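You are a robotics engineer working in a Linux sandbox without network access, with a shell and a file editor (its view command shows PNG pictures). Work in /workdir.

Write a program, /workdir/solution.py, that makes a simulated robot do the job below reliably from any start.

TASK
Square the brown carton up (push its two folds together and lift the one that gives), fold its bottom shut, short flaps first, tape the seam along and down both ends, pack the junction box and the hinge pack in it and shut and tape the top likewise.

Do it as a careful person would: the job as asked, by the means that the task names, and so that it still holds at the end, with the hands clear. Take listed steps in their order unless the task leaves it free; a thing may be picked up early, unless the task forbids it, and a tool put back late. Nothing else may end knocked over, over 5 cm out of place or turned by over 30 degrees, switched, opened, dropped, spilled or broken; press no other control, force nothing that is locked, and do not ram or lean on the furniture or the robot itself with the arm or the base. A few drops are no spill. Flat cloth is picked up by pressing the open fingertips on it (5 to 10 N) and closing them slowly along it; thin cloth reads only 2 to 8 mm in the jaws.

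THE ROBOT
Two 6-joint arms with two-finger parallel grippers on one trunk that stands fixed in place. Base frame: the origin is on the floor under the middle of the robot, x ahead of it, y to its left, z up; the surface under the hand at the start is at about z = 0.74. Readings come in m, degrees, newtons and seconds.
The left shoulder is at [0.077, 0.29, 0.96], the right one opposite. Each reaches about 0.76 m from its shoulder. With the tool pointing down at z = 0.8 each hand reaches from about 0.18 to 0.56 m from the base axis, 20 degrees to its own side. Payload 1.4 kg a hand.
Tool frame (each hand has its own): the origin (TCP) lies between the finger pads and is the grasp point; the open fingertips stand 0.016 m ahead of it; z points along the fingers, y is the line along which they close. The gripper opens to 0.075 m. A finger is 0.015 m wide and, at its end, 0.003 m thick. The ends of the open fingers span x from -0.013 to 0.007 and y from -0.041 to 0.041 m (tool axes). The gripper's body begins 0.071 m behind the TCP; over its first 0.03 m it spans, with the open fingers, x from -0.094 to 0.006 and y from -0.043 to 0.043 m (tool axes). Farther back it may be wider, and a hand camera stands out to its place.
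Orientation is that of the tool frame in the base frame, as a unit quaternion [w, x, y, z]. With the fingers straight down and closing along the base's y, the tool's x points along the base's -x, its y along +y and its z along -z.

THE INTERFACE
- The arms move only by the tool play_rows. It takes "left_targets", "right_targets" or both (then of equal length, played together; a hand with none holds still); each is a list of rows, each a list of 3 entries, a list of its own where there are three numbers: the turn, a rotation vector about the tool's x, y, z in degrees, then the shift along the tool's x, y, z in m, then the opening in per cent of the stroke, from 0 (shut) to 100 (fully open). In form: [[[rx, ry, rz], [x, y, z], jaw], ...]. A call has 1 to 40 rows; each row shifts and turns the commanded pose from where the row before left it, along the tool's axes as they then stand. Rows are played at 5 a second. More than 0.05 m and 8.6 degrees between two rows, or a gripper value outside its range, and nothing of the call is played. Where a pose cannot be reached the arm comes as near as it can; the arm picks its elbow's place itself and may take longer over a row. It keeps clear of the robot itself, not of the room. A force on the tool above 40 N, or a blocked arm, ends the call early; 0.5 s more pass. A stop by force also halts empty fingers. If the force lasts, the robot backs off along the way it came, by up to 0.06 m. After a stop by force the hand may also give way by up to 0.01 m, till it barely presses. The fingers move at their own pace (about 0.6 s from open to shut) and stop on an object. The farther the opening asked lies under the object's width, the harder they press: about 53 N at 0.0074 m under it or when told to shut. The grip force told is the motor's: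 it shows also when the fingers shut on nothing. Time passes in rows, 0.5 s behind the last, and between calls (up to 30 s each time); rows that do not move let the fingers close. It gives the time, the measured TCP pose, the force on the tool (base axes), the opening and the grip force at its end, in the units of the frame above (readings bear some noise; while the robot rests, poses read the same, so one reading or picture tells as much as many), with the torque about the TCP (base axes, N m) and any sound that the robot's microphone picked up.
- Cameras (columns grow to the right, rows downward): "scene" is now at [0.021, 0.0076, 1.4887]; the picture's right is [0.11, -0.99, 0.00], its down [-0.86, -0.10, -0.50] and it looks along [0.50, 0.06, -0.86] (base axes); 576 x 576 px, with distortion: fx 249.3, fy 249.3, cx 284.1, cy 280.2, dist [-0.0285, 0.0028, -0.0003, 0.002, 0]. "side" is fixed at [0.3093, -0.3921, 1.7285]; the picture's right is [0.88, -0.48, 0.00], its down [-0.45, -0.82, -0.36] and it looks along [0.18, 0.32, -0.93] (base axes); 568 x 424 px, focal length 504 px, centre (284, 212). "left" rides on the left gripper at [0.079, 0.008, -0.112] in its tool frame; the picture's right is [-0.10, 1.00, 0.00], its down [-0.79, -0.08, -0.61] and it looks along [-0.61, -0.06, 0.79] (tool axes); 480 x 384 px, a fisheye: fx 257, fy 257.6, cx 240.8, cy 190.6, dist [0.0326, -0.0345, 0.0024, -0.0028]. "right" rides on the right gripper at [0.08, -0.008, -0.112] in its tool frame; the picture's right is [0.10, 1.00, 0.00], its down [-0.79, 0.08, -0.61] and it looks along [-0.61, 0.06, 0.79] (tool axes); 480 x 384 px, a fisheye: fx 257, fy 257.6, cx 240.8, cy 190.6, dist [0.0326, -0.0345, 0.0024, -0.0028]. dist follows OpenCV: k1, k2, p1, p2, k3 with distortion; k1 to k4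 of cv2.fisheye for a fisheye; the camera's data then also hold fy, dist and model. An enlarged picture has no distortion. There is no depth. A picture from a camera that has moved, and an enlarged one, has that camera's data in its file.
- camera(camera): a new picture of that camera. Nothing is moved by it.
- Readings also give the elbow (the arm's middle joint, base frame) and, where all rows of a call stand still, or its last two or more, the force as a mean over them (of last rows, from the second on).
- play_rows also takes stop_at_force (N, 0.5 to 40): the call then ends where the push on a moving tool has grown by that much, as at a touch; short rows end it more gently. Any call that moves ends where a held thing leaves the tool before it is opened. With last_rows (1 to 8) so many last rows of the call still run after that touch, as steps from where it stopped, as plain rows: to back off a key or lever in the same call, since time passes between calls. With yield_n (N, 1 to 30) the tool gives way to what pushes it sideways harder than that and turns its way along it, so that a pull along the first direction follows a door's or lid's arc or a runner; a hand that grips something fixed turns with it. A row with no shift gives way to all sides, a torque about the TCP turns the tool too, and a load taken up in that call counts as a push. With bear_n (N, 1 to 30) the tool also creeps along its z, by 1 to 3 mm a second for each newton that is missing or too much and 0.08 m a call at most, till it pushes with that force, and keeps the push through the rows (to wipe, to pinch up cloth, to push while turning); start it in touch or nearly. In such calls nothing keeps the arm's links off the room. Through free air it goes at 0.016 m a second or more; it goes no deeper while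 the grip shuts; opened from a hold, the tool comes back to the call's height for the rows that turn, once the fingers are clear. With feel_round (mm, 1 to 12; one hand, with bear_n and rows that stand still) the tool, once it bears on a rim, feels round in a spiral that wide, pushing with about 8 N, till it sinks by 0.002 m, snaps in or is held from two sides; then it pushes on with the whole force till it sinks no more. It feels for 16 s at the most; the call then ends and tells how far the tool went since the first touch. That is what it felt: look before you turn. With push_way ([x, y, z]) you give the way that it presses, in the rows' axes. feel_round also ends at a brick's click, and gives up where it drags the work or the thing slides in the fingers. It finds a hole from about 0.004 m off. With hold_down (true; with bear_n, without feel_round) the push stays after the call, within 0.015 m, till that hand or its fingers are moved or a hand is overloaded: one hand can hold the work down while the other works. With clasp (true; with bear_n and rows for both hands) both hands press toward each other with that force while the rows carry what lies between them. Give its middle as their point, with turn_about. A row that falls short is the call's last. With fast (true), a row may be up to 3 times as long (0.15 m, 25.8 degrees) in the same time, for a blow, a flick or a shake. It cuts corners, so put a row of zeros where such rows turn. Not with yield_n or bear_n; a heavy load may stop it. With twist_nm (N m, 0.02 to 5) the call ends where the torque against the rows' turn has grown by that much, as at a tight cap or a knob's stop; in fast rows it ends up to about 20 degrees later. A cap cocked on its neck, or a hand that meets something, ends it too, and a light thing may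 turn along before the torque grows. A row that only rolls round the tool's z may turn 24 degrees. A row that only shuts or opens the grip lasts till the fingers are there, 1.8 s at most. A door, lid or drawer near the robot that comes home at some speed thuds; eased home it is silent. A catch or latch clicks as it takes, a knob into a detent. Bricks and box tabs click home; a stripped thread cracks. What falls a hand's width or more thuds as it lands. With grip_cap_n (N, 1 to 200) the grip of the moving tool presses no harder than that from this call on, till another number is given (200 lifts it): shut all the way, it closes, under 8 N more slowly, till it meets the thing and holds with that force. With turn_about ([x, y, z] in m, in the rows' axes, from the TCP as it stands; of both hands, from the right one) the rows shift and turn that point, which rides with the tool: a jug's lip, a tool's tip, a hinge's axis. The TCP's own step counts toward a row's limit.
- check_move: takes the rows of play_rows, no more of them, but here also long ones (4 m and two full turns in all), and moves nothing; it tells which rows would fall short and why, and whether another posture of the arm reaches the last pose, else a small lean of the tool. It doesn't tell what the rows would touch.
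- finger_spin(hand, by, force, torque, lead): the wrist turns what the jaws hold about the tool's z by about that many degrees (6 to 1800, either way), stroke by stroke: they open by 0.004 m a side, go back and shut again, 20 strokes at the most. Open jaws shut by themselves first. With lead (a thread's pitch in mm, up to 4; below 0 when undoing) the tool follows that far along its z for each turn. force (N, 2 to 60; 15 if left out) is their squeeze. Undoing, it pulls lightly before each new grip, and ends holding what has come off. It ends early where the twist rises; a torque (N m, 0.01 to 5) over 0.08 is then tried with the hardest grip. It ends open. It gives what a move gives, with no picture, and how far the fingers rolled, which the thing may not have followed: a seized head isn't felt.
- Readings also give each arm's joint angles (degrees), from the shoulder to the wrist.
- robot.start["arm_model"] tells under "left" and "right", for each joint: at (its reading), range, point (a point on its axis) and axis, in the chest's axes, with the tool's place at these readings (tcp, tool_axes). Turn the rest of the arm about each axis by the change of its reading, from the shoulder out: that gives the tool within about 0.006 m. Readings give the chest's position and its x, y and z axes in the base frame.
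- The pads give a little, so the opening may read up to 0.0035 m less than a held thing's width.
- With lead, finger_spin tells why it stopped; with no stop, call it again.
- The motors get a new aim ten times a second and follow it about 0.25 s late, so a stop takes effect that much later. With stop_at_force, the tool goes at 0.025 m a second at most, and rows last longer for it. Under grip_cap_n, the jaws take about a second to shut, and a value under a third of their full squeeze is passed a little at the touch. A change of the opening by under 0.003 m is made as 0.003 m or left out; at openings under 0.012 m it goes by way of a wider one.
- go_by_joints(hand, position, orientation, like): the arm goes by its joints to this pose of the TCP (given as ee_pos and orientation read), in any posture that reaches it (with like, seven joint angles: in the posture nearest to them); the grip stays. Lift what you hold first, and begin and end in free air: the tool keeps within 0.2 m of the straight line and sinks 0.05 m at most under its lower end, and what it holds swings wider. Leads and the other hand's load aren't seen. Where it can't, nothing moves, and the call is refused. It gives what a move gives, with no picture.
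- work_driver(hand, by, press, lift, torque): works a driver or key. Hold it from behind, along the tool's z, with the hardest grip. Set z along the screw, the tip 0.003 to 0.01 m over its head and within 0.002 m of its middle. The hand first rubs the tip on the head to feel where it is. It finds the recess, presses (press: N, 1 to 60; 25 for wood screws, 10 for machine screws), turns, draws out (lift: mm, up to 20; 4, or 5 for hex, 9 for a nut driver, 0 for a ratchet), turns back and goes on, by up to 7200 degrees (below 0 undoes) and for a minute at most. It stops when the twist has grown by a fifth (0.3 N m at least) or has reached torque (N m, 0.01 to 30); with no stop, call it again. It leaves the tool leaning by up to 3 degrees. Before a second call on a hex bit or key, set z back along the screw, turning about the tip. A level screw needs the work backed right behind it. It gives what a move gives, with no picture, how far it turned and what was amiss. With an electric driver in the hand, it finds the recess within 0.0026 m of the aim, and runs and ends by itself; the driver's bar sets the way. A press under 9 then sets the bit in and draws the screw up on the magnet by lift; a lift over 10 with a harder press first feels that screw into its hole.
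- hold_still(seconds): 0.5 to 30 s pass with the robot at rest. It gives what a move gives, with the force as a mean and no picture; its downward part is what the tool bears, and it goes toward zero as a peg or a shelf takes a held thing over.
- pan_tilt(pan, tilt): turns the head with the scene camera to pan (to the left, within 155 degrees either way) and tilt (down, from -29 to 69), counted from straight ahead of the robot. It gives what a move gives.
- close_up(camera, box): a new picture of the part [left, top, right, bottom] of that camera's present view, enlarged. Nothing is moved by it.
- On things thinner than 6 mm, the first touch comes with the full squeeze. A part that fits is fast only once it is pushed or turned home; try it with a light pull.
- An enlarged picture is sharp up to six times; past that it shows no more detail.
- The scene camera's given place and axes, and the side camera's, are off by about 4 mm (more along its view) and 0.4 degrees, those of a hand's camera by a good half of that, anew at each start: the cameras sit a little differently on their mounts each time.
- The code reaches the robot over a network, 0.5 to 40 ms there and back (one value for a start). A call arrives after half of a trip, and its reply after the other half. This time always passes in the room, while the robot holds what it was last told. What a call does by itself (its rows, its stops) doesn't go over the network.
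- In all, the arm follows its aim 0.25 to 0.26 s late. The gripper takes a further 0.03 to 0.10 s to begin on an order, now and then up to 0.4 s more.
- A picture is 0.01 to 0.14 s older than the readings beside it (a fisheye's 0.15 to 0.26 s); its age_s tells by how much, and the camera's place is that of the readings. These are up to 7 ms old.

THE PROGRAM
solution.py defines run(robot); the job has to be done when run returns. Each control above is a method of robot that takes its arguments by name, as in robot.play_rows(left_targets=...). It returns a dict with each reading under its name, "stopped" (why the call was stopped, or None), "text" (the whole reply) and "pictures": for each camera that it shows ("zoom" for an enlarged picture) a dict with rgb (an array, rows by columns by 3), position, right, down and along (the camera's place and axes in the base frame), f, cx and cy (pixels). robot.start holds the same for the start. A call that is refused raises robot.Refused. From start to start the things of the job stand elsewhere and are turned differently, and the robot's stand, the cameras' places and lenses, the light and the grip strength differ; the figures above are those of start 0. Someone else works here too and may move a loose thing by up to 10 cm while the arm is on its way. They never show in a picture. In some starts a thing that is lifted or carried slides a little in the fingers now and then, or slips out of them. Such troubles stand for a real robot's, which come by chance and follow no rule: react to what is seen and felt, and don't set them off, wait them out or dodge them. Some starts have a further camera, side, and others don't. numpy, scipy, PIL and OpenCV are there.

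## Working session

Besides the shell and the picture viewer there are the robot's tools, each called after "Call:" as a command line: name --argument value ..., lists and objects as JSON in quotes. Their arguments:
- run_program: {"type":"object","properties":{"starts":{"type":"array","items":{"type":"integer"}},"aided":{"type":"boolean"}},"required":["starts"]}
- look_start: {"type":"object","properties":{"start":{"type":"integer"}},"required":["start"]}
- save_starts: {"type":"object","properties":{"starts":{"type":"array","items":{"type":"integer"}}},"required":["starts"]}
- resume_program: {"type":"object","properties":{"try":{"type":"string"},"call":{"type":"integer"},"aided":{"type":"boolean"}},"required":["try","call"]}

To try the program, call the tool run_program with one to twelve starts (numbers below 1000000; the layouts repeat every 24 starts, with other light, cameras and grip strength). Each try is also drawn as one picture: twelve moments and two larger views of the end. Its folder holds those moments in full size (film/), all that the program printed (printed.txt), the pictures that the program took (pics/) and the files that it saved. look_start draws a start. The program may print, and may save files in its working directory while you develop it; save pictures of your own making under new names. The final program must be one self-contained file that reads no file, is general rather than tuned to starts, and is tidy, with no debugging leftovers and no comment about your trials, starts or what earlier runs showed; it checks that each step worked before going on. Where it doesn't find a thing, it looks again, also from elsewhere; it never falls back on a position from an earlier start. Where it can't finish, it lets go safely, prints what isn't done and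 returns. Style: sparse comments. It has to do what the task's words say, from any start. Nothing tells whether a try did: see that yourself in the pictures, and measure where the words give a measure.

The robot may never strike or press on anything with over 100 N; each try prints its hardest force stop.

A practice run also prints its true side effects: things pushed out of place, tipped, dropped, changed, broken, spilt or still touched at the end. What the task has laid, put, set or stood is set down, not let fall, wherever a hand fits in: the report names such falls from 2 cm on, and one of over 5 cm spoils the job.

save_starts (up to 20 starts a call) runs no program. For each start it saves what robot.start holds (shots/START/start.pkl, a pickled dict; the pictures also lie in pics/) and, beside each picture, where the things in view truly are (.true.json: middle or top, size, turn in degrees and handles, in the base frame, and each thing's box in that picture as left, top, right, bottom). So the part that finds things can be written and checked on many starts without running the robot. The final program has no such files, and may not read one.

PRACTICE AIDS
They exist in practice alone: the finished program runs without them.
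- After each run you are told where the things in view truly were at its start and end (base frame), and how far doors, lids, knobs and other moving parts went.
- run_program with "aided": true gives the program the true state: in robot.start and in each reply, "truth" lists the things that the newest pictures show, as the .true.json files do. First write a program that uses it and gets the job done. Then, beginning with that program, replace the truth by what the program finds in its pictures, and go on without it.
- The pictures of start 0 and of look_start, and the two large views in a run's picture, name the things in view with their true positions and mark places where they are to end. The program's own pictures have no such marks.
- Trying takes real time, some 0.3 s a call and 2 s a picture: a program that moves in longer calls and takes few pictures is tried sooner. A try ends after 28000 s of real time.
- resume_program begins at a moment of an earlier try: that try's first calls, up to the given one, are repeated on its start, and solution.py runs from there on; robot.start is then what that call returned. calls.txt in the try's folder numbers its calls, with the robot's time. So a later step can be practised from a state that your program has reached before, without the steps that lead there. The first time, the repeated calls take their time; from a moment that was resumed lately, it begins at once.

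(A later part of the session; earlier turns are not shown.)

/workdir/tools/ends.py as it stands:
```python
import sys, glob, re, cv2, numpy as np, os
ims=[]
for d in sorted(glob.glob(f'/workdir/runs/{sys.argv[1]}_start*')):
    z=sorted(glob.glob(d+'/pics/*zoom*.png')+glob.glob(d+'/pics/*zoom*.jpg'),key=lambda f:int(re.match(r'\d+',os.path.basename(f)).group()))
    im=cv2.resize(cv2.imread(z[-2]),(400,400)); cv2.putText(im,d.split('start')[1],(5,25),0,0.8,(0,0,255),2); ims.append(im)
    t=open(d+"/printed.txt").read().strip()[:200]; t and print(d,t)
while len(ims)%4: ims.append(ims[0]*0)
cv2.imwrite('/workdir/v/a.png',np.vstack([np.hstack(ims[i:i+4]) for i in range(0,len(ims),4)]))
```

Call:
run_program --starts '[264,265,266,267,268,269,270,271,272,273,274,275]'

```text
start 264: the program ran to its end; ended at 1068 s after 620 calls; force stops 0; side effects: none; picture: runs/175_start264/film.png
truly, at the start (base frame, m): brown carton middle [0.459, -0.116, 0.74], turned -97.0 degrees; junction box middle [0.461, 0.146, 0.759], turned 44.0 degrees; brown carton inside top [0.42, -0.111, 0.811], turned -97.0 degrees; hinge pack middle [0.564, 0.109, 0.755], turned 101.0 degrees; red tape gun middle [0.483, -0.47, 0.767], turned -24.0 degrees; brown carton back bottom flap middle [0.361, -0.245, 0.748], turned to 0.0 degrees (shut 90.0, open 0.0); brown carton back wall middle [0.442, -0.255, 0.748], turned to 178.0 degrees (shut 90.0, open 0.0); brown carton back top flap middle [0.522, -0.265, 0.748], turned to 0.0 degrees (shut 90.0, open 0.0)
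truly, at the end (base frame, m): brown carton middle [0.391, -0.015, 0.785], turned 76.0 degrees; junction box middle [0.414, -0.059, 0.766], turned 75.0 degrees; brown carton inside top [0.46, -0.032, 0.746], turned 76.0 degrees; hinge pack middle [0.491, -0.071, 0.762], turned -101.0 degrees
truly, parts that move: brown carton back bottom flap turns from 90 (shut) to 0 (open) degrees: 0 at the start, -35.8 to 90.3 on the way, 90 at the end; brown carton back wall turns from 90 (shut) to 0 (open) degrees: 178 at the start, 45 to 178 on the way, 92.2 at the end; brown carton back top flap turns from 90 (shut) to 0 (open) degrees: 0 at the start, -1.3 to 90.3 on the way, 90.3 at the end; brown carton front top flap turns from 90 (shut) to 0 (open) degrees: 0 at the start, -5 to 90.4 on the way, 90.3 at the end; brown carton front bottom flap turns from 90 (shut) to 0 (open) degrees: 0 at the start, -0.8 to 90.3 on the way, 90 at the end; brown carton left wall turns from 90 (shut) to 0 (open) degrees: 2 at the start, 2 to 135 on the way, 87.8 at the end; brown carton left bottom flap turns from 90 (shut) to 0 (open) degrees: 0 at the start, -0.2 to 105.7 on the way, 89.7 at the end; brown carton left top flap turns from 90 (shut) to 0 (open) degrees: 0 at the start, -2.2 to 104.9 on the way, 90 at the end

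start 265: the program ran to its end; ended at 1028 s after 607 calls; force stops 0; side effects: none; picture: runs/175_start265/film.png
truly, at the start (base frame, m): brown carton middle [0.587, -0.179, 0.743], turned -9.0 degrees; junction box middle [0.5, 0.09, 0.762], turned 120.0 degrees; brown carton inside top [0.581, -0.218, 0.815], turned -9.0 degrees; hinge pack middle [0.625, 0.17, 0.758], turned -166.0 degrees; brown carton left bottom flap middle [0.545, -0.25, 0.75], turned to 0.0 degrees (shut 90.0, open 0.0)
truly, at the end (base frame, m): brown carton middle [0.449, 0.008, 0.789], turned 65.0 degrees; junction box middle [0.467, -0.04, 0.77], turned -116.0 degrees; brown carton inside top [0.515, -0.022, 0.749], turned 65.0 degrees; hinge pack middle [0.535, -0.056, 0.765], turned -112.0 degrees
truly, parts that move: brown carton left bottom flap turns from 90 (shut) to 0 (open) degrees: 0 at the start, 0 to 104.2 on the way, 89.7 at the end; brown carton front bottom flap turns from 90 (shut) to 0 (open) degrees: 0 at the start, -0.5 to 90.4 on the way, 90 at the end; brown carton left wall turns from 90 (shut) to 0 (open) degrees: 2 at the start, 2 to 135 on the way, 87.2 at the end; brown carton left top flap turns from 90 (shut) to 0 (open) degrees: 0 at the start, -2.2 to 103.5 on the way, 90 at the end; brown carton front top flap turns from 90 (shut) to 0 (open) degrees: 0 at the start, -0.5 to 90.4 on the way, 90.3 at the end; brown carton back bottom flap turns from 90 (shut) to 0 (open) degrees: 0 at the start, -39.3 to 90.4 on the way, 90 at the end; brown carton back wall turns from 90 (shut) to 0 (open) degrees: 178 at the start, 45 to 178 on the way, 92.8 at the end; brown carton back top flap turns from 90 (shut) to 0 (open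) degrees: 0 at the start, -1.5 to 90.4 on the way, 90.3 at the end

start 266: the program ran to its end; ended at 1080 s after 632 calls; force stops 0; side effects: none; picture: runs/175_start266/film.png
truly, at the start (base frame, m): brown carton middle [0.451, -0.108, 0.749], turned -91.0 degrees; junction box middle [0.464, 0.092, 0.768], turned -3.0 degrees; brown carton inside top [0.411, -0.108, 0.821], turned -91.0 degrees; hinge pack middle [0.573, 0.054, 0.764], turned 57.0 degrees; brown carton front bottom flap middle [0.37, -0.107, 0.749], turned to 0.0 degrees (shut 90.0, open 0.0); brown carton left bottom flap middle [0.374, -0.077, 0.755], turned to 0.0 degrees (shut 90.0, open 0.0); brown carton back bottom flap middle [0.368, -0.247, 0.758], turned to 0.0 degrees (shut 90.0, open 0.0); brown carton left wall middle [0.451, -0.078, 0.755], turned to 2.0 degrees (shut 90.0, open 0.0); brown carton back wall middle [0.449, -0.248, 0.758], turned to 178.0 degrees (shut 90.0, open 0.0); brown carton left top flap middle [0.529, -0.079, 0.755], turned to 0.0 degrees (shut 90.0, open 0.0); brown carton front top flap middle [0.532, -0.109, 0.749], turned to 0.0 degrees (shut 90.0, open 0.0); brown carton back top flap middle [0.53, -0.249, 0.758], turned to 0.0 degrees (shut 90.0, open 0.0); red tape gun middle [0.415, -0.498, 0.776], turned 11.0 degrees
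truly, at the end (base frame, m): brown carton middle [0.406, -0.006, 0.795], turned 64.0 degrees; junction box middle [0.421, -0.053, 0.775], turned 62.0 degrees; brown carton inside top [0.471, -0.037, 0.755], turned 64.0 degrees; hinge pack middle [0.488, -0.089, 0.771], turned 66.0 degrees; red tape gun middle [0.425, -0.508, 0.776], turned 12.0 degrees
truly, parts that move: brown carton front bottom flap turns from 90 (shut) to 0 (open) degrees: 0 at the start, 0 to 90.3 on the way, 90 at the end; brown carton left bottom flap turns from 90 (shut) to 0 (open) degrees: 0 at the start, 0 to 102.1 on the way, 89.7 at the end; brown carton back bottom flap turns from 90 (shut) to 0 (open) degrees: 0 at the start, -32.7 to 90.4 on the way, 90 at the end; brown carton left wall turns from 90 (shut) to 0 (open) degrees: 2 at the start, 2 to 135 on the way, 88 at the end; brown carton back wall turns from 90 (shut) to 0 (open) degrees: 178 at the start, 45 to 178 on the way, 92 at the end; brown carton left top flap turns from 90 (shut) to 0 (open) degrees: 0 at the start, -3.4 to 103.4 on the way, 90 at the end; brown carton front top flap turns from 90 (shut) to 0 (open) degrees: 0 at the start, -5.3 to 90.4 on the way, 90.3 at the end; brown carton back top flap turns from 90 (shut) to 0 (open) degrees: 0 at the start, -15.3 to 90.4 on the way, 90.3 at the end

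start 267: the program ran to its end; ended at 765 s after 419 calls; force stops 0; side effects: none; picture: runs/175_start267/film.png
truly, at the start (base frame, m): brown carton middle [0.521, -0.123, 0.737], turned -80.0 degrees; junction box middle [0.492, 0.115, 0.756], turned 33.0 degrees; brown carton inside top [0.482, -0.13, 0.808], turned -80.0 degrees; hinge pack middle [0.594, 0.157, 0.752], turned -89.0 degrees; brown carton front bottom flap middle [0.441, -0.137, 0.737], turned to 0.0 degrees (shut 90.0, open 0.0); brown carton left bottom flap middle [0.44, -0.107, 0.743], turned to 0.0 degrees (shut 90.0, open 0.0); brown carton back bottom flap middle [0.466, -0.275, 0.745], turned to 0.0 degrees (shut 90.0, open 0.0); brown carton left wall middle [0.516, -0.093, 0.743], turned to 2.0 degrees (shut 90.0, open 0.0); brown carton back wall middle [0.546, -0.261, 0.745], turned to 178.0 degrees (shut 90.0, open 0.0); brown carton left top flap middle [0.592, -0.08, 0.743], turned to 0.0 degrees (shut 90.0, open 0.0); brown carton front top flap middle [0.601, -0.109, 0.737], turned to 0.0 degrees (shut 90.0, open 0.0); brown carton back top flap middle [0.626, -0.246, 0.745], turned to 0.0 degrees (shut 90.0, open 0.0); red tape gun middle [0.562, -0.5, 0.764], turned -12.0 degrees
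truly, at the end (base frame, m): brown carton middle [0.497, 0.056, 0.782], turned 8.0 degrees; junction box middle [0.518, 0.326, 0.756], turned 4.0 degrees; brown carton inside top [0.507, -0.015, 0.743], turned 8.0 degrees; hinge pack middle [0.569, 0.228, 0.752], turned -8.0 degrees
truly, parts that move: brown carton front bottom flap turns from 90 (shut) to 0 (open) degrees: 0 at the start, -0.6 to 90.3 on the way, 90.1 at the end; brown carton left bottom flap turns from 90 (shut) to 0 (open) degrees: 0 at the start, 0 to 96.7 on the way, 89.8 at the end; brown carton back bottom flap turns from 90 (shut) to 0 (open) degrees: 0 at the start, -40.6 to 90.4 on the way, 90.1 at the end; brown carton left wall turns from 90 (shut) to 0 (open) degrees: 2 at the start, 2 to 135 on the way, 89.3 at the end; brown carton back wall turns from 90 (shut) to 0 (open) degrees: 178 at the start, 45 to 178 on the way, 90.7 at the end; brown carton left top flap turns from 90 (shut) to 0 (open) degrees: 0 at the start, -1.4 to 2.4 on the way, 1.3 at the end; brown carton front top flap turns from 90 (shut) to 0 (open) degrees: 0 at the start, -0.3 to 8 on the way, 1.1 at the end; brown carton back top flap turns from 90 (shut) to 0 (open) degrees: 0 at the start, -1.4 to 2 on the way, 1.3 at the end
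Stopped because the carton does not lie down. Not done: turn the carton over, pack the goods, shut and tape the top.

start 268: the program ran to its end; ended at 1033 s after 614 calls; force stops 0; side effects: none; picture: runs/175_start268/film.png
truly, at the start (base frame, m): brown carton middle [0.497, -0.076, 0.74], turned -59.0 degrees; junction box middle [0.411, 0.196, 0.759], turned -165.0 degrees; brown carton inside top [0.463, -0.096, 0.812], turned -59.0 degrees; hinge pack middle [0.579, 0.193, 0.755], turned -120.0 degrees; brown carton left bottom flap middle [0.415, -0.09, 0.746], turned to 0.0 degrees (shut 90.0, open 0.0); brown carton front bottom flap middle [0.427, -0.118, 0.74], turned to 0.0 degrees (shut 90.0, open 0.0); brown carton left wall middle [0.481, -0.05, 0.746], turned to 2.0 degrees (shut 90.0, open 0.0); brown carton back bottom flap middle [0.499, -0.238, 0.749], turned to 0.0 degrees (shut 90.0, open 0.0); brown carton left top flap middle [0.548, -0.01, 0.746], turned to 0.0 degrees (shut 90.0, open 0.0); brown carton back wall middle [0.569, -0.196, 0.749], turned to 178.0 degrees (shut 90.0, open 0.0); brown carton front top flap middle [0.567, -0.034, 0.74], turned to 0.0 degrees (shut 90.0, open 0.0); brown carton back top flap middle [0.638, -0.154, 0.749], turned to 0.0 degrees (shut 90.0, open 0.0); red tape gun middle [0.558, -0.368, 0.767], turned -9.0 degrees
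truly, at the end (base frame, m): brown carton middle [0.4, 0.0, 0.786], turned 75.0 degrees; junction box middle [0.425, -0.044, 0.766], turned -105.0 degrees; brown carton inside top [0.47, -0.018, 0.746], turned 75.0 degrees; hinge pack middle [0.504, -0.059, 0.762], turned -103.0 degrees
truly, parts that move: brown carton left bottom flap turns from 90 (shut) to 0 (open) degrees: 0 at the start, 0 to 95.1 on the way, 89.7 at the end; brown carton front bottom flap turns from 90 (shut) to 0 (open) degrees: 0 at the start, -0.3 to 90.4 on the way, 90 at the end; brown carton left wall turns from 90 (shut) to 0 (open) degrees: 2 at the start, 2 to 135 on the way, 88.1 at the end; brown carton back bottom flap turns from 90 (shut) to 0 (open) degrees: 0 at the start, -29.8 to 90.4 on the way, 90 at the end; brown carton left top flap turns from 90 (shut) to 0 (open) degrees: 0 at the start, -3 to 94.2 on the way, 90 at the end; brown carton back wall turns from 90 (shut) to 0 (open) degrees: 178 at the start, 45 to 178 on the way, 91.9 at the end; brown carton front top flap turns from 90 (shut) to 0 (open) degrees: 0 at the start, -0.7 to 90.4 on the way, 90.3 at the end; brown carton back top flap turns from 90 (shut) to 0 (open) degrees: 0 at the start, -3.1 to 90.4 on the way, 90.3 at the end

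start 269: the program ran to its end; ended at 1031 s after 607 calls; force stops 0; side effects: none; picture: runs/175_start269/film.png
truly, at the start (base frame, m): brown carton middle [0.451, -0.142, 0.747], turned -101.0 degrees; junction box middle [0.484, 0.085, 0.766], turned 159.0 degrees; brown carton inside top [0.412, -0.134, 0.819], turned -101.0 degrees; hinge pack middle [0.627, 0.098, 0.762], turned -151.0 degrees; brown carton back bottom flap middle [0.343, -0.263, 0.756], turned to 0.0 degrees (shut 90.0, open 0.0); brown carton front bottom flap middle [0.371, -0.126, 0.747], turned to 0.0 degrees (shut 90.0, open 0.0); brown carton right bottom flap middle [0.341, -0.293, 0.749], turned to -0.0 degrees (shut 90.0, open 0.0); brown carton left bottom flap middle [0.381, -0.097, 0.753], turned to 0.0 degrees (shut 90.0, open 0.0); brown carton back wall middle [0.423, -0.279, 0.756], turned to 178.0 degrees (shut 90.0, open 0.0); brown carton left wall middle [0.457, -0.113, 0.753], turned to 2.0 degrees (shut 90.0, open 0.0); brown carton back top flap middle [0.503, -0.295, 0.756], turned to 0.0 degrees (shut 90.0, open 0.0); brown carton front top flap middle [0.531, -0.158, 0.747], turned to 0.0 degrees (shut 90.0, open 0.0); brown carton left top flap middle [0.533, -0.128, 0.753], turned to 0.0 degrees (shut 90.0, open 0.0)
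truly, at the end (base frame, m): brown carton middle [0.401, -0.008, 0.793], turned 66.0 degrees; junction box middle [0.417, -0.055, 0.773], turned -117.0 degrees; brown carton inside top [0.467, -0.037, 0.753], turned 66.0 degrees; hinge pack middle [0.489, -0.086, 0.769], turned -116.0 degrees; red tape gun middle [0.439, -0.538, 0.774], turned -2.0 degrees
truly, parts that move: brown carton back bottom flap turns from 90 (shut) to 0 (open) degrees: 0 at the start, -30.6 to 90.4 on the way, 90 at the end; brown carton front bottom flap turns from 90 (shut) to 0 (open) degrees: 0 at the start, -1.5 to 90.3 on the way, 90 at the end; brown carton right bottom flap turns from 90 (shut) to 0 (open) degrees: -0 at the start, -0.1 to 153.6 on the way, 89.7 at the end; brown carton left bottom flap turns from 90 (shut) to 0 (open) degrees: 0 at the start, 0 to 107.9 on the way, 89.7 at the end; brown carton back wall turns from 90 (shut) to 0 (open) degrees: 178 at the start, 45 to 178 on the way, 91.4 at the end; brown carton left wall turns from 90 (shut) to 0 (open) degrees: 2 at the start, 2 to 135 on the way, 88.6 at the end; brown carton back top flap turns from 90 (shut) to 0 (open) degrees: 0 at the start, -3.2 to 90.4 on the way, 90.3 at the end; brown carton front top flap turns from 90 (shut) to 0 (open) degrees: 0 at the start, -5.4 to 90.4 on the way, 90.3 at the end

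start 270: the program ran to its end; ended at 1159 s after 663 calls; force stops 0; side effects: none; picture: runs/175_start270/film.png
truly, at the start (base frame, m): brown carton middle [0.535, -0.227, 0.741], turned -124.0 degrees; junction box middle [0.564, -0.003, 0.76], turned -119.0 degrees; brown carton inside top [0.502, -0.206, 0.812], turned -124.0 degrees; hinge pack middle [0.673, -0.049, 0.756], turned -93.0 degrees; brown carton back bottom flap middle [0.389, -0.299, 0.749], turned to 0.0 degrees (shut 90.0, open 0.0); brown carton right bottom flap middle [0.376, -0.326, 0.743], turned to -0.0 degrees (shut 90.0, open 0.0); brown carton back wall middle [0.457, -0.344, 0.749], turned to 178.0 degrees (shut 90.0, open 0.0); brown carton front bottom flap middle [0.467, -0.183, 0.741], turned to 0.0 degrees (shut 90.0, open 0.0); brown carton left bottom flap middle [0.487, -0.16, 0.747], turned to 0.0 degrees (shut 90.0, open 0.0); brown carton left wall middle [0.551, -0.202, 0.747], turned to 2.0 degrees (shut 90.0, open 0.0); brown carton back top flap middle [0.525, -0.389, 0.749], turned to 0.0 degrees (shut 90.0, open 0.0); brown carton front top flap middle [0.602, -0.272, 0.741], turned to 0.0 degrees (shut 90.0, open 0.0); brown carton left top flap middle [0.616, -0.245, 0.747], turned to 0.0 degrees (shut 90.0, open 0.0)
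truly, at the end (base frame, m): brown carton middle [0.412, -0.023, 0.786], turned 76.0 degrees; junction box middle [0.435, -0.068, 0.767], turned -106.0 degrees; brown carton inside top [0.482, -0.04, 0.747], turned 76.0 degrees; hinge pack middle [0.513, -0.085, 0.763], turned 78.0 degrees
truly, parts that move: brown carton back bottom flap turns from 90 (shut) to 0 (open) degrees: 0 at the start, -38.2 to 90.4 on the way, 90 at the end; brown carton right bottom flap turns from 90 (shut) to 0 (open) degrees: -0 at the start, -0 to 154.4 on the way, 89.7 at the end; brown carton back wall turns from 90 (shut) to 0 (open) degrees: 178 at the start, 45 to 178 on the way, 90.7 at the end; brown carton front bottom flap turns from 90 (shut) to 0 (open) degrees: 0 at the start, 0 to 90.3 on the way, 90 at the end; brown carton left bottom flap turns from 90 (shut) to 0 (open) degrees: 0 at the start, 0 to 95.8 on the way, 89.7 at the end; brown carton left wall turns from 90 (shut) to 0 (open) degrees: 2 at the start, 2 to 135 on the way, 89.3 at the end; brown carton back top flap turns from 90 (shut) to 0 (open) degrees: 0 at the start, -1.4 to 90.4 on the way, 90.3 at the end; brown carton front top flap turns from 90 (shut) to 0 (open) degrees: 0 at the start, -4 to 90.4 on the way, 90.3 at the end

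start 271: the program ran to its end; ended at 1137 s after 664 calls; force stops 1, the hardest at 46 N; side effects: none; picture: runs/175_start271/film.png
truly, at the start (base frame, m): brown carton middle [0.485, -0.274, 0.739], turned -92.0 degrees; junction box middle [0.453, -0.063, 0.758], turned 105.0 degrees; brown carton inside top [0.445, -0.272, 0.81], turned -92.0 degrees; hinge pack middle [0.606, -0.019, 0.754], turned 84.0 degrees; brown carton back bottom flap middle [0.398, -0.41, 0.748], turned to 0.0 degrees (shut 90.0, open 0.0); brown carton front bottom flap middle [0.403, -0.271, 0.739], turned to 0.0 degrees (shut 90.0, open 0.0); brown carton back wall middle [0.479, -0.414, 0.748], turned to 178.0 degrees (shut 90.0, open 0.0); brown carton left bottom flap middle [0.409, -0.241, 0.745], turned to 0.0 degrees (shut 90.0, open 0.0); brown carton left wall middle [0.486, -0.244, 0.745], turned to 2.0 degrees (shut 90.0, open 0.0); brown carton back top flap middle [0.56, -0.417, 0.748], turned to 0.0 degrees (shut 90.0, open 0.0); brown carton front top flap middle [0.566, -0.277, 0.739], turned to 0.0 degrees (shut 90.0, open 0.0); brown carton left top flap middle [0.563, -0.247, 0.745], turned to 0.0 degrees (shut 90.0, open 0.0); red tape gun middle [0.452, -0.67, 0.766], turned -18.0 degrees
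truly, at the end (base frame, m): brown carton middle [0.434, -0.009, 0.784], turned 64.0 degrees; junction box middle [0.455, -0.045, 0.764], turned -122.0 degrees; brown carton inside top [0.499, -0.041, 0.745], turned 64.0 degrees; hinge pack middle [0.525, -0.087, 0.761], turned -117.0 degrees
truly, parts that move: brown carton back bottom flap turns from 90 (shut) to 0 (open) degrees: 0 at the start, -24.2 to 90.4 on the way, 90 at the end; brown carton front bottom flap turns from 90 (shut) to 0 (open) degrees: 0 at the start, -1.2 to 90.3 on the way, 90 at the end; brown carton back wall turns from 90 (shut) to 0 (open) degrees: 178 at the start, 45 to 178 on the way, 90.2 at the end; brown carton left bottom flap turns from 90 (shut) to 0 (open) degrees: 0 at the start, 0 to 98.8 on the way, 89.7 at the end; brown carton left wall turns from 90 (shut) to 0 (open) degrees: 2 at the start, 2 to 135 on the way, 89.8 at the end; brown carton back top flap turns from 90 (shut) to 0 (open) degrees: 0 at the start, -3.7 to 90.4 on the way, 90.3 at the end; brown carton front top flap turns from 90 (shut) to 0 (open) degrees: 0 at the start, -7.3 to 90.4 on the way, 90.3 at the end; brown carton left top flap turns from 90 (shut) to 0 (open) degrees: 0 at the start, -3.6 to 101.2 on the way, 90 at the end

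start 272: the program ran to its end; ended at 1070 s after 631 calls; force stops 0; side effects: none; picture: runs/175_start272/film.png
truly, at the start (base frame, m): brown carton middle [0.415, 0.121, 0.745], turned -33.0 degrees; junction box middle [0.337, 0.323, 0.764], turned -11.0 degrees; brown carton inside top [0.393, 0.088, 0.817], turned -33.0 degrees; hinge pack middle [0.438, 0.363, 0.76], turned -83.0 degrees; red tape gun middle [0.572, -0.28, 0.772], turned 27.0 degrees; brown carton back bottom flap middle [0.486, -0.024, 0.754], turned to 0.0 degrees (shut 90.0, open 0.0); brown carton right bottom flap middle [0.514, -0.038, 0.747], turned to -0.0 degrees (shut 90.0, open 0.0)
truly, at the end (base frame, m): brown carton middle [0.405, 0.039, 0.791], turned 78.0 degrees; junction box middle [0.434, 0.016, 0.77], turned 80.0 degrees; brown carton inside top [0.475, 0.024, 0.751], turned 78.0 degrees; hinge pack middle [0.502, -0.027, 0.767], turned -100.0 degrees
truly, parts that move: brown carton back bottom flap turns from 90 (shut) to 0 (open) degrees: 0 at the start, -23 to 90.4 on the way, 90 at the end; brown carton right bottom flap turns from 90 (shut) to 0 (open) degrees: -0 at the start, -0.1 to 156.9 on the way, 89.7 at the end; brown carton left top flap turns from 90 (shut) to 0 (open) degrees: 0 at the start, -3.3 to 100.5 on the way, 90 at the end; brown carton left wall turns from 90 (shut) to 0 (open) degrees: 2 at the start, 2 to 135 on the way, 88.1 at the end; brown carton front top flap turns from 90 (shut) to 0 (open) degrees: 0 at the start, -0.5 to 90.4 on the way, 90.3 at the end; brown carton left bottom flap turns from 90 (shut) to 0 (open) degrees: 0 at the start, 0 to 102.7 on the way, 89.7 at the end; brown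 carton front bottom flap turns from 90 (shut) to 0 (open) degrees: 0 at the start, -3.2 to 90.4 on the way, 90 at the end; brown carton back wall turns from 90 (shut) to 0 (open) degrees: 178 at the start, 45 to 178 on the way, 91.9 at the end

start 273: the program ran to its end; ended at 1301 s after 745 calls; force stops 0; side effects: none; picture: runs/175_start273/film.png
truly, at the start (base frame, m): junction box middle [0.472, 0.145, 0.754], turned 92.0 degrees; brown carton inside top [0.461, -0.028, 0.806], turned -104.0 degrees; hinge pack middle [0.566, 0.19, 0.75], turned -95.0 degrees; brown carton back bottom flap middle [0.387, -0.154, 0.743], turned to 0.0 degrees (shut 90.0, open 0.0); brown carton right bottom flap middle [0.384, -0.184, 0.737], turned to -0.0 degrees (shut 90.0, open 0.0); brown carton front bottom flap middle [0.421, -0.018, 0.734], turned to 0.0 degrees (shut 90.0, open 0.0); brown carton left bottom flap middle [0.432, 0.01, 0.741], turned to 0.0 degrees (shut 90.0, open 0.0); brown carton back wall middle [0.466, -0.174, 0.743], turned to 178.0 degrees (shut 90.0, open 0.0); brown carton left wall middle [0.507, -0.009, 0.741], turned to 2.0 degrees (shut 90.0, open 0.0); brown carton back top flap middle [0.545, -0.193, 0.743], turned to 0.0 degrees (shut 90.0, open 0.0); brown carton front top flap middle [0.579, -0.057, 0.734], turned to 0.0 degrees (shut 90.0, open 0.0); brown carton left top flap middle [0.582, -0.027, 0.741], turned to 0.0 degrees (shut 90.0, open 0.0)
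truly, at the end (base frame, m): brown carton middle [0.412, -0.014, 0.78], turned 64.0 degrees; junction box middle [0.428, -0.057, 0.761], turned -117.0 degrees; brown carton inside top [0.477, -0.045, 0.74], turned 64.0 degrees; hinge pack middle [0.494, -0.096, 0.757], turned 65.0 degrees
truly, parts that move: brown carton back bottom flap turns from 90 (shut) to 0 (open) degrees: 0 at the start, -38 to 90.3 on the way, 90 at the end; brown carton right bottom flap turns from 90 (shut) to 0 (open) degrees: -0 at the start, -0 to 152.9 on the way, 89.7 at the end; brown carton front bottom flap turns from 90 (shut) to 0 (open) degrees: 0 at the start, -0.6 to 90.3 on the way, 90 at the end; brown carton left bottom flap turns from 90 (shut) to 0 (open) degrees: 0 at the start, 0 to 100.8 on the way, 89.7 at the end; brown carton back wall turns from 90 (shut) to 0 (open) degrees: 178 at the start, 45 to 178 on the way, 92.8 at the end; brown carton left wall turns from 90 (shut) to 0 (open) degrees: 2 at the start, 2 to 135 on the way, 87.2 at the end; brown carton back top flap turns from 90 (shut) to 0 (open) degrees: 0 at the start, -15.4 to 90.3 on the way, 90.3 at the end; brown carton front top flap turns from 90 (shut) to 0 (open) degrees: 0 at the start, -5.5 to 90.4 on the way, 90.3 at the end

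start 274: the program ran to its end; ended at 1083 s after 637 calls; force stops 0; side effects: none; picture: runs/175_start274/film.png
truly, at the start (base frame, m): brown carton middle [0.485, -0.015, 0.736], turned -84.0 degrees; junction box middle [0.399, 0.188, 0.755], turned -84.0 degrees; brown carton inside top [0.446, -0.019, 0.807], turned -84.0 degrees; hinge pack middle [0.544, 0.283, 0.751], turned 23.0 degrees; brown carton front bottom flap middle [0.404, -0.023, 0.736], turned to 0.0 degrees (shut 90.0, open 0.0); brown carton left bottom flap middle [0.405, 0.007, 0.742], turned to 0.0 degrees (shut 90.0, open 0.0); brown carton back bottom flap middle [0.418, -0.162, 0.744], turned to 0.0 degrees (shut 90.0, open 0.0); brown carton left wall middle [0.482, 0.015, 0.742], turned to 2.0 degrees (shut 90.0, open 0.0); brown carton back wall middle [0.499, -0.154, 0.744], turned to 178.0 degrees (shut 90.0, open 0.0); brown carton left top flap middle [0.559, 0.023, 0.742], turned to 0.0 degrees (shut 90.0, open 0.0); brown carton front top flap middle [0.566, -0.006, 0.736], turned to 0.0 degrees (shut 90.0, open 0.0); brown carton back top flap middle [0.58, -0.146, 0.744], turned to 0.0 degrees (shut 90.0, open 0.0)
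truly, at the end (base frame, m): brown carton middle [0.429, -0.013, 0.781], turned 64.0 degrees; junction box middle [0.446, -0.056, 0.762], turned 66.0 degrees; brown carton inside top [0.493, -0.044, 0.742], turned 64.0 degrees; hinge pack middle [0.524, -0.083, 0.757], turned 65.0 degrees
truly, parts that move: brown carton front bottom flap turns from 90 (shut) to 0 (open) degrees: 0 at the start, -0.5 to 90.4 on the way, 90 at the end; brown carton left bottom flap turns from 90 (shut) to 0 (open) degrees: 0 at the start, 0 to 99.1 on the way, 89.7 at the end; brown carton back bottom flap turns from 90 (shut) to 0 (open) degrees: 0 at the start, -36.1 to 90.4 on the way, 90 at the end; brown carton left wall turns from 90 (shut) to 0 (open) degrees: 2 at the start, 2 to 135 on the way, 87.8 at the end; brown carton back wall turns from 90 (shut) to 0 (open) degrees: 178 at the start, 45 to 178 on the way, 92.2 at the end; brown carton left top flap turns from 90 (shut) to 0 (open) degrees: 0 at the start, -2 to 101.5 on the way, 90 at the end; brown carton front top flap turns from 90 (shut) to 0 (open) degrees: 0 at the start, -3.3 to 90.3 on the way, 90.3 at the end; brown carton back top flap turns from 90 (shut) to 0 (open) degrees: 0 at the start, -11.4 to 90.3 on the way, 90.3 at the end

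start 275: the program ran to its end; ended at 1070 s after 631 calls; force stops 0; side effects: none; picture: runs/175_start275/film.png
truly, at the start (base frame, m): brown carton middle [0.356, -0.25, 0.734], turned -115.0 degrees; junction box middle [0.441, 0.071, 0.753], turned -9.0 degrees; brown carton inside top [0.32, -0.233, 0.806], turned -115.0 degrees; hinge pack middle [0.548, 0.014, 0.749], turned 42.0 degrees; brown carton left bottom flap middle [0.299, -0.19, 0.74], turned to 0.0 degrees (shut 90.0, open 0.0); brown carton front bottom flap middle [0.283, -0.216, 0.734], turned to 0.0 degrees (shut 90.0, open 0.0); brown carton left wall middle [0.369, -0.223, 0.74], turned to 2.0 degrees (shut 90.0, open 0.0); brown carton back bottom flap middle [0.223, -0.342, 0.743], turned to 0.0 degrees (shut 90.0, open 0.0); brown carton back wall middle [0.297, -0.377, 0.743], turned to 178.0 degrees (shut 90.0, open 0.0); brown carton left top flap middle [0.439, -0.256, 0.74], turned to 0.0 degrees (shut 90.0, open 0.0); brown carton front top flap middle [0.43, -0.285, 0.734], turned to 0.0 degrees (shut 90.0, open 0.0); brown carton back top flap middle [0.37, -0.411, 0.743], turned to 0.0 degrees (shut 90.0, open 0.0); red tape gun middle [0.371, -0.604, 0.761], turned -24.0 degrees; leaflet middle [0.698, -0.281, 0.865], turned -107.0 degrees
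truly, at the end (base frame, m): brown carton middle [0.407, -0.008, 0.78], turned 67.0 degrees; junction box middle [0.426, -0.053, 0.76], turned 68.0 degrees; brown carton inside top [0.474, -0.036, 0.74], turned 67.0 degrees; hinge pack middle [0.496, -0.08, 0.756], turned 71.0 degrees; red tape gun middle [0.375, -0.615, 0.761], turned -25.0 degrees
truly, parts that move: brown carton left bottom flap turns from 90 (shut) to 0 (open) degrees: 0 at the start, 0 to 102.7 on the way, 89.7 at the end; brown carton front bottom flap turns from 90 (shut) to 0 (open) degrees: 0 at the start, -0.4 to 90.4 on the way, 90 at the end; brown carton left wall turns from 90 (shut) to 0 (open) degrees: 2 at the start, 2 to 135 on the way, 89.3 at the end; brown carton back bottom flap turns from 90 (shut) to 0 (open) degrees: 0 at the start, -28.7 to 90.4 on the way, 90 at the end; brown carton back wall turns from 90 (shut) to 0 (open) degrees: 178 at the start, 45 to 178 on the way, 90.7 at the end; brown carton left top flap turns from 90 (shut) to 0 (open) degrees: 0 at the start, -3 to 107.4 on the way, 90 at the end; brown carton front top flap turns from 90 (shut) to 0 (open) degrees: 0 at the start, -3.9 to 90.4 on the way, 90.3 at the end; brown carton back top flap turns from 90 (shut) to 0 (open) degrees: 0 at the start, -15.7 to 90.4 on the way, 90.3 at the end
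```

```bash
cd /workdir && cp solution.py final_175.py && cp -r src src_bak_175 && python3 tools/ends.py 175; cat src/turn.py
```

```text
/workdir/runs/175_start267 Stopped because the carton does not lie down. Not done: turn the carton over, pack the goods, shut and tape the top.


CORNERED = -133


def cornering(side, middle, yaw, gap, force=0.0):
    """The open hand astride the corner on its side of the shut, standing carton."""
    C = pose(middle, rot(Z, wrap(yaw + 90, 180) - 90 + 180 * (side == "left")))
    inward = heading(C[:3, 0]) - 135
    off = np.clip(wrap(-SIGN[side] * 65 - inward), -16, 16)
    p = at(C, (LONG / 2 + BOARD, SHORT / 2 + BOARD, HEIGHT - 0.028)) + rot(Z, inward - off) @ X * 0.0375 - rot(Z, inward) @ X * (gap + 0.004)
    return pressing(side, tip(p, down(inward + off, 52)), rot(Z, inward - 10) @ X * force) if force else tip(p, down(inward + off, 52))


class Turner(Squarer):
    """Stands the carton up, turns it and lays it down."""

    drag = 1.0

    def tip_up(self, K, angle, flaps, spot, yaws):
        """Tips the lying carton up by the upper flap of one end and stands it at a spot."""
        bot, i = self.bot, 6 if K[2, 2] > 0 else 4
        if flaps[i] < -5:
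            flaps = bent(flaps, {i: self.find_flap(self.latest, K, angle, flaps, i, range(-45, 1, 3))}); print("flap", flaps[i])
        shape = boards(angle, flaps)
        facing = heading(-K[:3, 1])
        foot = pose((*at(K, -Y * (HEIGHT if flaps[0] > 45 else CREASES[0] + FLAP))[:2], self.z), rot(Z, facing))
        carton = lambda F, tilt: F @ pose(R=rot(Y, tilt)) @ inv(foot) @ K
        options = [(s, g, k) for s in (-0.05, -0.025, 0, 0.025, 0.05) for g in range(-45, 50, 15) for k in (1, -1)]
        grips = np.array([shape[4 + i][0] @ pose((s, FLAP / 2 - 0.032, 0), frame(rot(Z, g) @ -Y, k * Z)) for s, g, k in options])

        def hands(F, tilt, out=0.0):
            T = carton(F, np.clip(tilt, 30, 62)) @ grips
            T[:, :, 3] = (carton(F, tilt) @ pose(shape[4 + i][0][:3, 1] * out) @ grips)[:, :, 3]
            return T @ pose(-TIP)

        best = -np.inf,
        for yaw in yaws:
            goal = pose(spot, rot(Z, facing + wrap(yaw + 90 - facing, 180))) @ pose(-X * (SHORT / 2 + BOARD))
            for side in SIDES:
                score = np.min([ease(side, hands(F, tilt, out), self.around(carton(F, tilt), angle, flaps, but=i), 0.04)
                                for F, tilt, out in ((foot, 0, 0.06), (foot, 0, 0), (foot, 30, 0), (goal, 62, 0), (goal, 90, 0), (goal, 90, 0.05))], 0)
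                score = np.minimum(score, 1) - [abs(s) * 4 + abs(g) / 200 + abs(yaw - yaws[0]) / 100 for s, g, _ in options]
                if score.max() > best[0]:
                    best = score.max(), side, score.argmax(), goal
        score, side, n, goal = best; print("stand", round(score, 2), side, options[n], heading(goal[:3, 0]).round())
        hand = lambda *state: hands(*state)[n]
        self.travel(self.around(K, angle, flaps), {side: 85}, **{**REST, side: hand(foot, 0, 0.06)})
        self.carton = carton(goal, 90), angle, bent(flaps, {i: 0})
        bot.go(side, hand(foot, 0), speed=0.06); st("in", side)
        bot.play(**{side: [hand(foot, tilt) for tilt in range(3, 31, 3)]}, jaws={side: 66}); st("raised", side)
        bot.grip(side, 0, grip_cap_n=45); st("pinch", side)
        if bot.opening(side) < 0.001:
            raise Stopped("the flap is not in the hand")
        bot.go(side, hand(shifted(foot, Z * 0.025), 30), hand(shifted(goal, Z * 0.025), 62), speed=0.08, spin=25); st("over", side)
        bot.go(side, hand(goal, 62), speed=0.04); st("down", side)
        bot.grip(side, 30); st("loose", side)
        bot.play(**{side: [hand(goal, tilt) for tilt in range(64, 91, 2)]}, jaws={side: 45}); st("stood", side)
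        bot.go(side, hand(goal, 90, 0.05), jaw=60, speed=0.06); st("free", side)
        self.rest()

    def stroke(self, K, angle, flaps, by):
        """Turns the shut carton on the spot with a fingertip on each of two opposite walls."""
        bot, sense = self.bot, np.sign(by)
        yaw = heading(K[:3, 0])
        first = -90 - 14 * sense + wrap(yaw + 90 + 14 * sense, 90)
        by = sense * min(abs(by), 48 - sense * (first + 90))
        out, along = (LONG / 2 + BOARD, 0.04) if abs(wrap(first - yaw, 180)) < 45 else (SHORT / 2 + BOARD, 0.055)
        turns = np.linspace(0, by, 3 + int(abs(by) / 5))
        paths = {}
        for s in SIDES:
            walls = [pose(K[:3, 3], rot(Z, first + t + 180 * (s == "left"))) for t in turns]
            point = lambda n, gap: at(walls[n], (out + gap, sense * along, HEIGHT - 0.025))
            stations = [(point(n, 0.004), self.around(pose(K[:3, 3], rot(Z, turns[n]) @ K[:3, :3]), angle, flaps)) for n in (0, len(turns) // 2, -1)]
            R, _ = attitude(s, stations, like=down(-SIGN[s] * 75, 55)); _ < 0.4 and print("!! att", s, round(_, 2))
            paths[s] = [pressing(s, touch(point(n, gap), walls[n][:3, 0], R), -walls[n][:3, 0] * (0 if gap else self.drag))
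                        for n, gap in [(0, 0.022)] + [(n, 0) for n in range(len(turns))] + [(-1, 0.022)]]
        self.travel(self.around(K, angle, flaps), dict.fromkeys(SIDES, 0), **{s: p[0] for s, p in paths.items()}); st("ready", *SIDES)
        bot.play(**{s: bot.line(s, p[1], speed=0.05) + p[2:-1] + p[-2:-1] + bot.line(s, p[-1], start=p[-2]) for s, p in paths.items()}); st(f"turned {yaw + by:.0f}", *SIDES)
        self.carton = nudged(K, vec(0, 0, 0, 0, 0, np.radians(by) * 0.8)), angle, flaps
        return by

    def centre(self, K, angle, flaps, spot, by):
        """Takes the shut carton's left and right corner between the open fingers and slides it to a spot."""
        bot, yaw = self.bot, heading(K[:3, 0])
        shift = np.r_[spot[:2] - K[:2, 3], 0]
        steps = np.linspace(0, 1, 3 + int(max(abs(by) / 4, np.linalg.norm(shift) / 0.01)))
        way = [(0, 0.055, 0)] + [(t, 0, 1 + self.drag) for t in steps] + [(1, 0.065, 0)]
        paths = {s: [cornering(s, K[:3, 3] + t * shift, yaw + t * by, gap, force) for t, gap, force in way] for s in SIDES}
        self.travel(self.around(K, angle, flaps), dict.fromkeys(SIDES, 100), **{s: p[0] for s, p in paths.items()}); st("ready", *SIDES)
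        bot.play(**{s: bot.line(s, p[1], speed=0.06) for s, p in paths.items()}); st("clamped", *SIDES)
        bot.play(**{s: p[2:-1] for s, p in paths.items()}, rest=1); st("moved", *SIDES)
        bot.play(**{s: bot.line(s, p[-1], speed=0.08) for s, p in paths.items()}); st(f"centred {yaw + by:.0f} {spot}", *SIDES)
        self.carton = nudged(K, vec(*shift, 0, 0, np.radians(by))), angle, flaps

    def turn(self, spot, by, slack=1.0):
        """Turns the standing carton, and slides it back to the spot while its corners stand right for that."""
        K, angle, flaps = self.carton
        for n in tries(16, "the carton does not turn"):
            yaw, tried, loose = heading(K[:3, 0]), 0, slack + n // 10
            away = np.linalg.norm((spot[:2] - K[:2, 3]) / (0.025, 0.045)) > loose or K[0, 3] < min(spot[0], 0.435) - 0.012 * loose
            turned, slant = abs(by) < 7 * loose, wrap(yaw - CORNERED, 180)
            if turned and not away:
                return
            due = away and -21 < slant < 35
            with self.guarded():
                if due and (abs(slant) < 8 or min(ik(s, cornering(s, K[:3, 3], yaw, gap))[1] for s in SIDES for gap in (0, 0.055)) > -2):
                    tried = np.clip(slant + by, -17, 25) - slant
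                    self.centre(K, angle, flaps, spot, tried)
                else:
                    tried = self.stroke(K, angle, flaps, -slant if turned or due else by)
            K, angle, flaps = self.see()
            by -= tried + wrap(heading(K[:3, 0]) - yaw - tried, 180)

    def topple(self, K, angle, flaps):
        """Lays the upside-down carton on its side: the left hand tips it, the right one stops its foot and then lets it down."""
        bot = self.bot
        tall, wide = HEIGHT + CREASES[0] + FLAP, SHORT + 2 * BOARD
        foot = pose((*K[:2, 3], self.z), rot(Z, -90 + wrap(heading(K[:3, 0]), 180))) @ pose(X * wide / 2)
        tilted = lambda a: foot @ pose(R=rot(Y, a))
        solids = lambda a: self.around(tilted(a) @ inv(foot) @ K, angle, flaps)
        spots = dict(push=(vec(-wide, 0, tall - 0.025), -X), stop=(vec(0, 0, 0.006), X), catch=(vec(-0.095, 0, tall), Z))
        place = lambda name, a, gap: at(tilted(a), spots[name][0] + spots[name][1] * gap)
        L, _ = attitude("left", [(place("push", a, 0.004), solids(a)) for a in (0, 45)], like=down(-70, 55))
        R, _ = attitude("right", [(place("stop", 0, 0.004), solids(20))], like=down(70, 58) @ rot(Z, -90))
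        level = np.array([rot(tilted(68)[:3, 2], spin) @ down(heading(-foot[:3, 0]), lean) for spin in (0, -15, 15, -30, 30, -45, 45) for lean in (45, 35, 25)])
        C, _ = attitude("right", [(place("catch", a, 0.01), solids(a)) for a in (40, 75)], 0.05, like=level[0], among=level); print("catch", round(_, 2))
        finger = lambda name, a, gap=0.0: touch(place(name, a, gap), tilted(a)[:3, :3] @ spots[name][1], dict(push=L, stop=R, catch=C)[name])
        self.travel(solids(0), dict.fromkeys(SIDES, 0), left=finger("push", 0, 0.025), right=shifted(finger("stop", 0, 0.025), Z * 0.02))
        bot.play(left=bot.line("left", finger("push", 0, 0.008), speed=0.05),
                 right=bot.line("right", finger("stop", 0, 0.015), finger("stop", 0, 0.004), speed=0.05)); st("ready", *SIDES)
        self.carton = tilted(90) @ inv(foot) @ K, angle, flaps
        bot.play(left=[finger("push", a) for a in range(0, 23, 2)]); st("tilted", *SIDES)
        out = shifted(finger("stop", 0, 0.11), Z * 0.04)
        bot.go("right", out)
        bot.go("right", shifted(out, Z * 0.19), shifted(finger("catch", 60), Z * 0.05), finger("catch", 42, 0.008), jaw=66); st("catch", *SIDES)
        bot.play(left=[finger("push", a) for a in range(24, 45, 2)]); st("tipped", *SIDES)
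        for r in (range(42, 60, 3), range(60, 76, 3)):
            bot.play(left=bot.line("left", finger("push", 44, 0.04)), right=[finger("catch", a) for a in r]); st("down", *SIDES)
        bot.go("right", shifted(finger("catch", 75), foot[:3, 0] * 0.08 + Z * 0.01)); st("free", *SIDES)
        self.rest()

    def turn_to(self, spot, yaw, slack=1.0):
        self.turn(spot, wrap(yaw - heading(self.carton[0][:3, 0]), 180), slack)

    def stand(self, spot, yaws):
        """Stands the lying carton up, with the end on top that counted as its bottom."""
        self.carton = upended(*self.carton)
        for _ in tries(4, "the carton does not stand up"):
            lying = self.carton
            with self.guarded():
                self.tip_up(*lying, spot, yaws)
            self.see(self.carton, lying)
            if self.upright():
                return

    def lay_down(self):
        for _ in tries(4, "the carton does not lie down"):
            self.turn_to(self.spot + Y * 0.05, -177)
            standing = self.carton
            with self.guarded():
                self.topple(*standing)
            self.see(self.carton, standing)
            if not self.upright():
                return
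```

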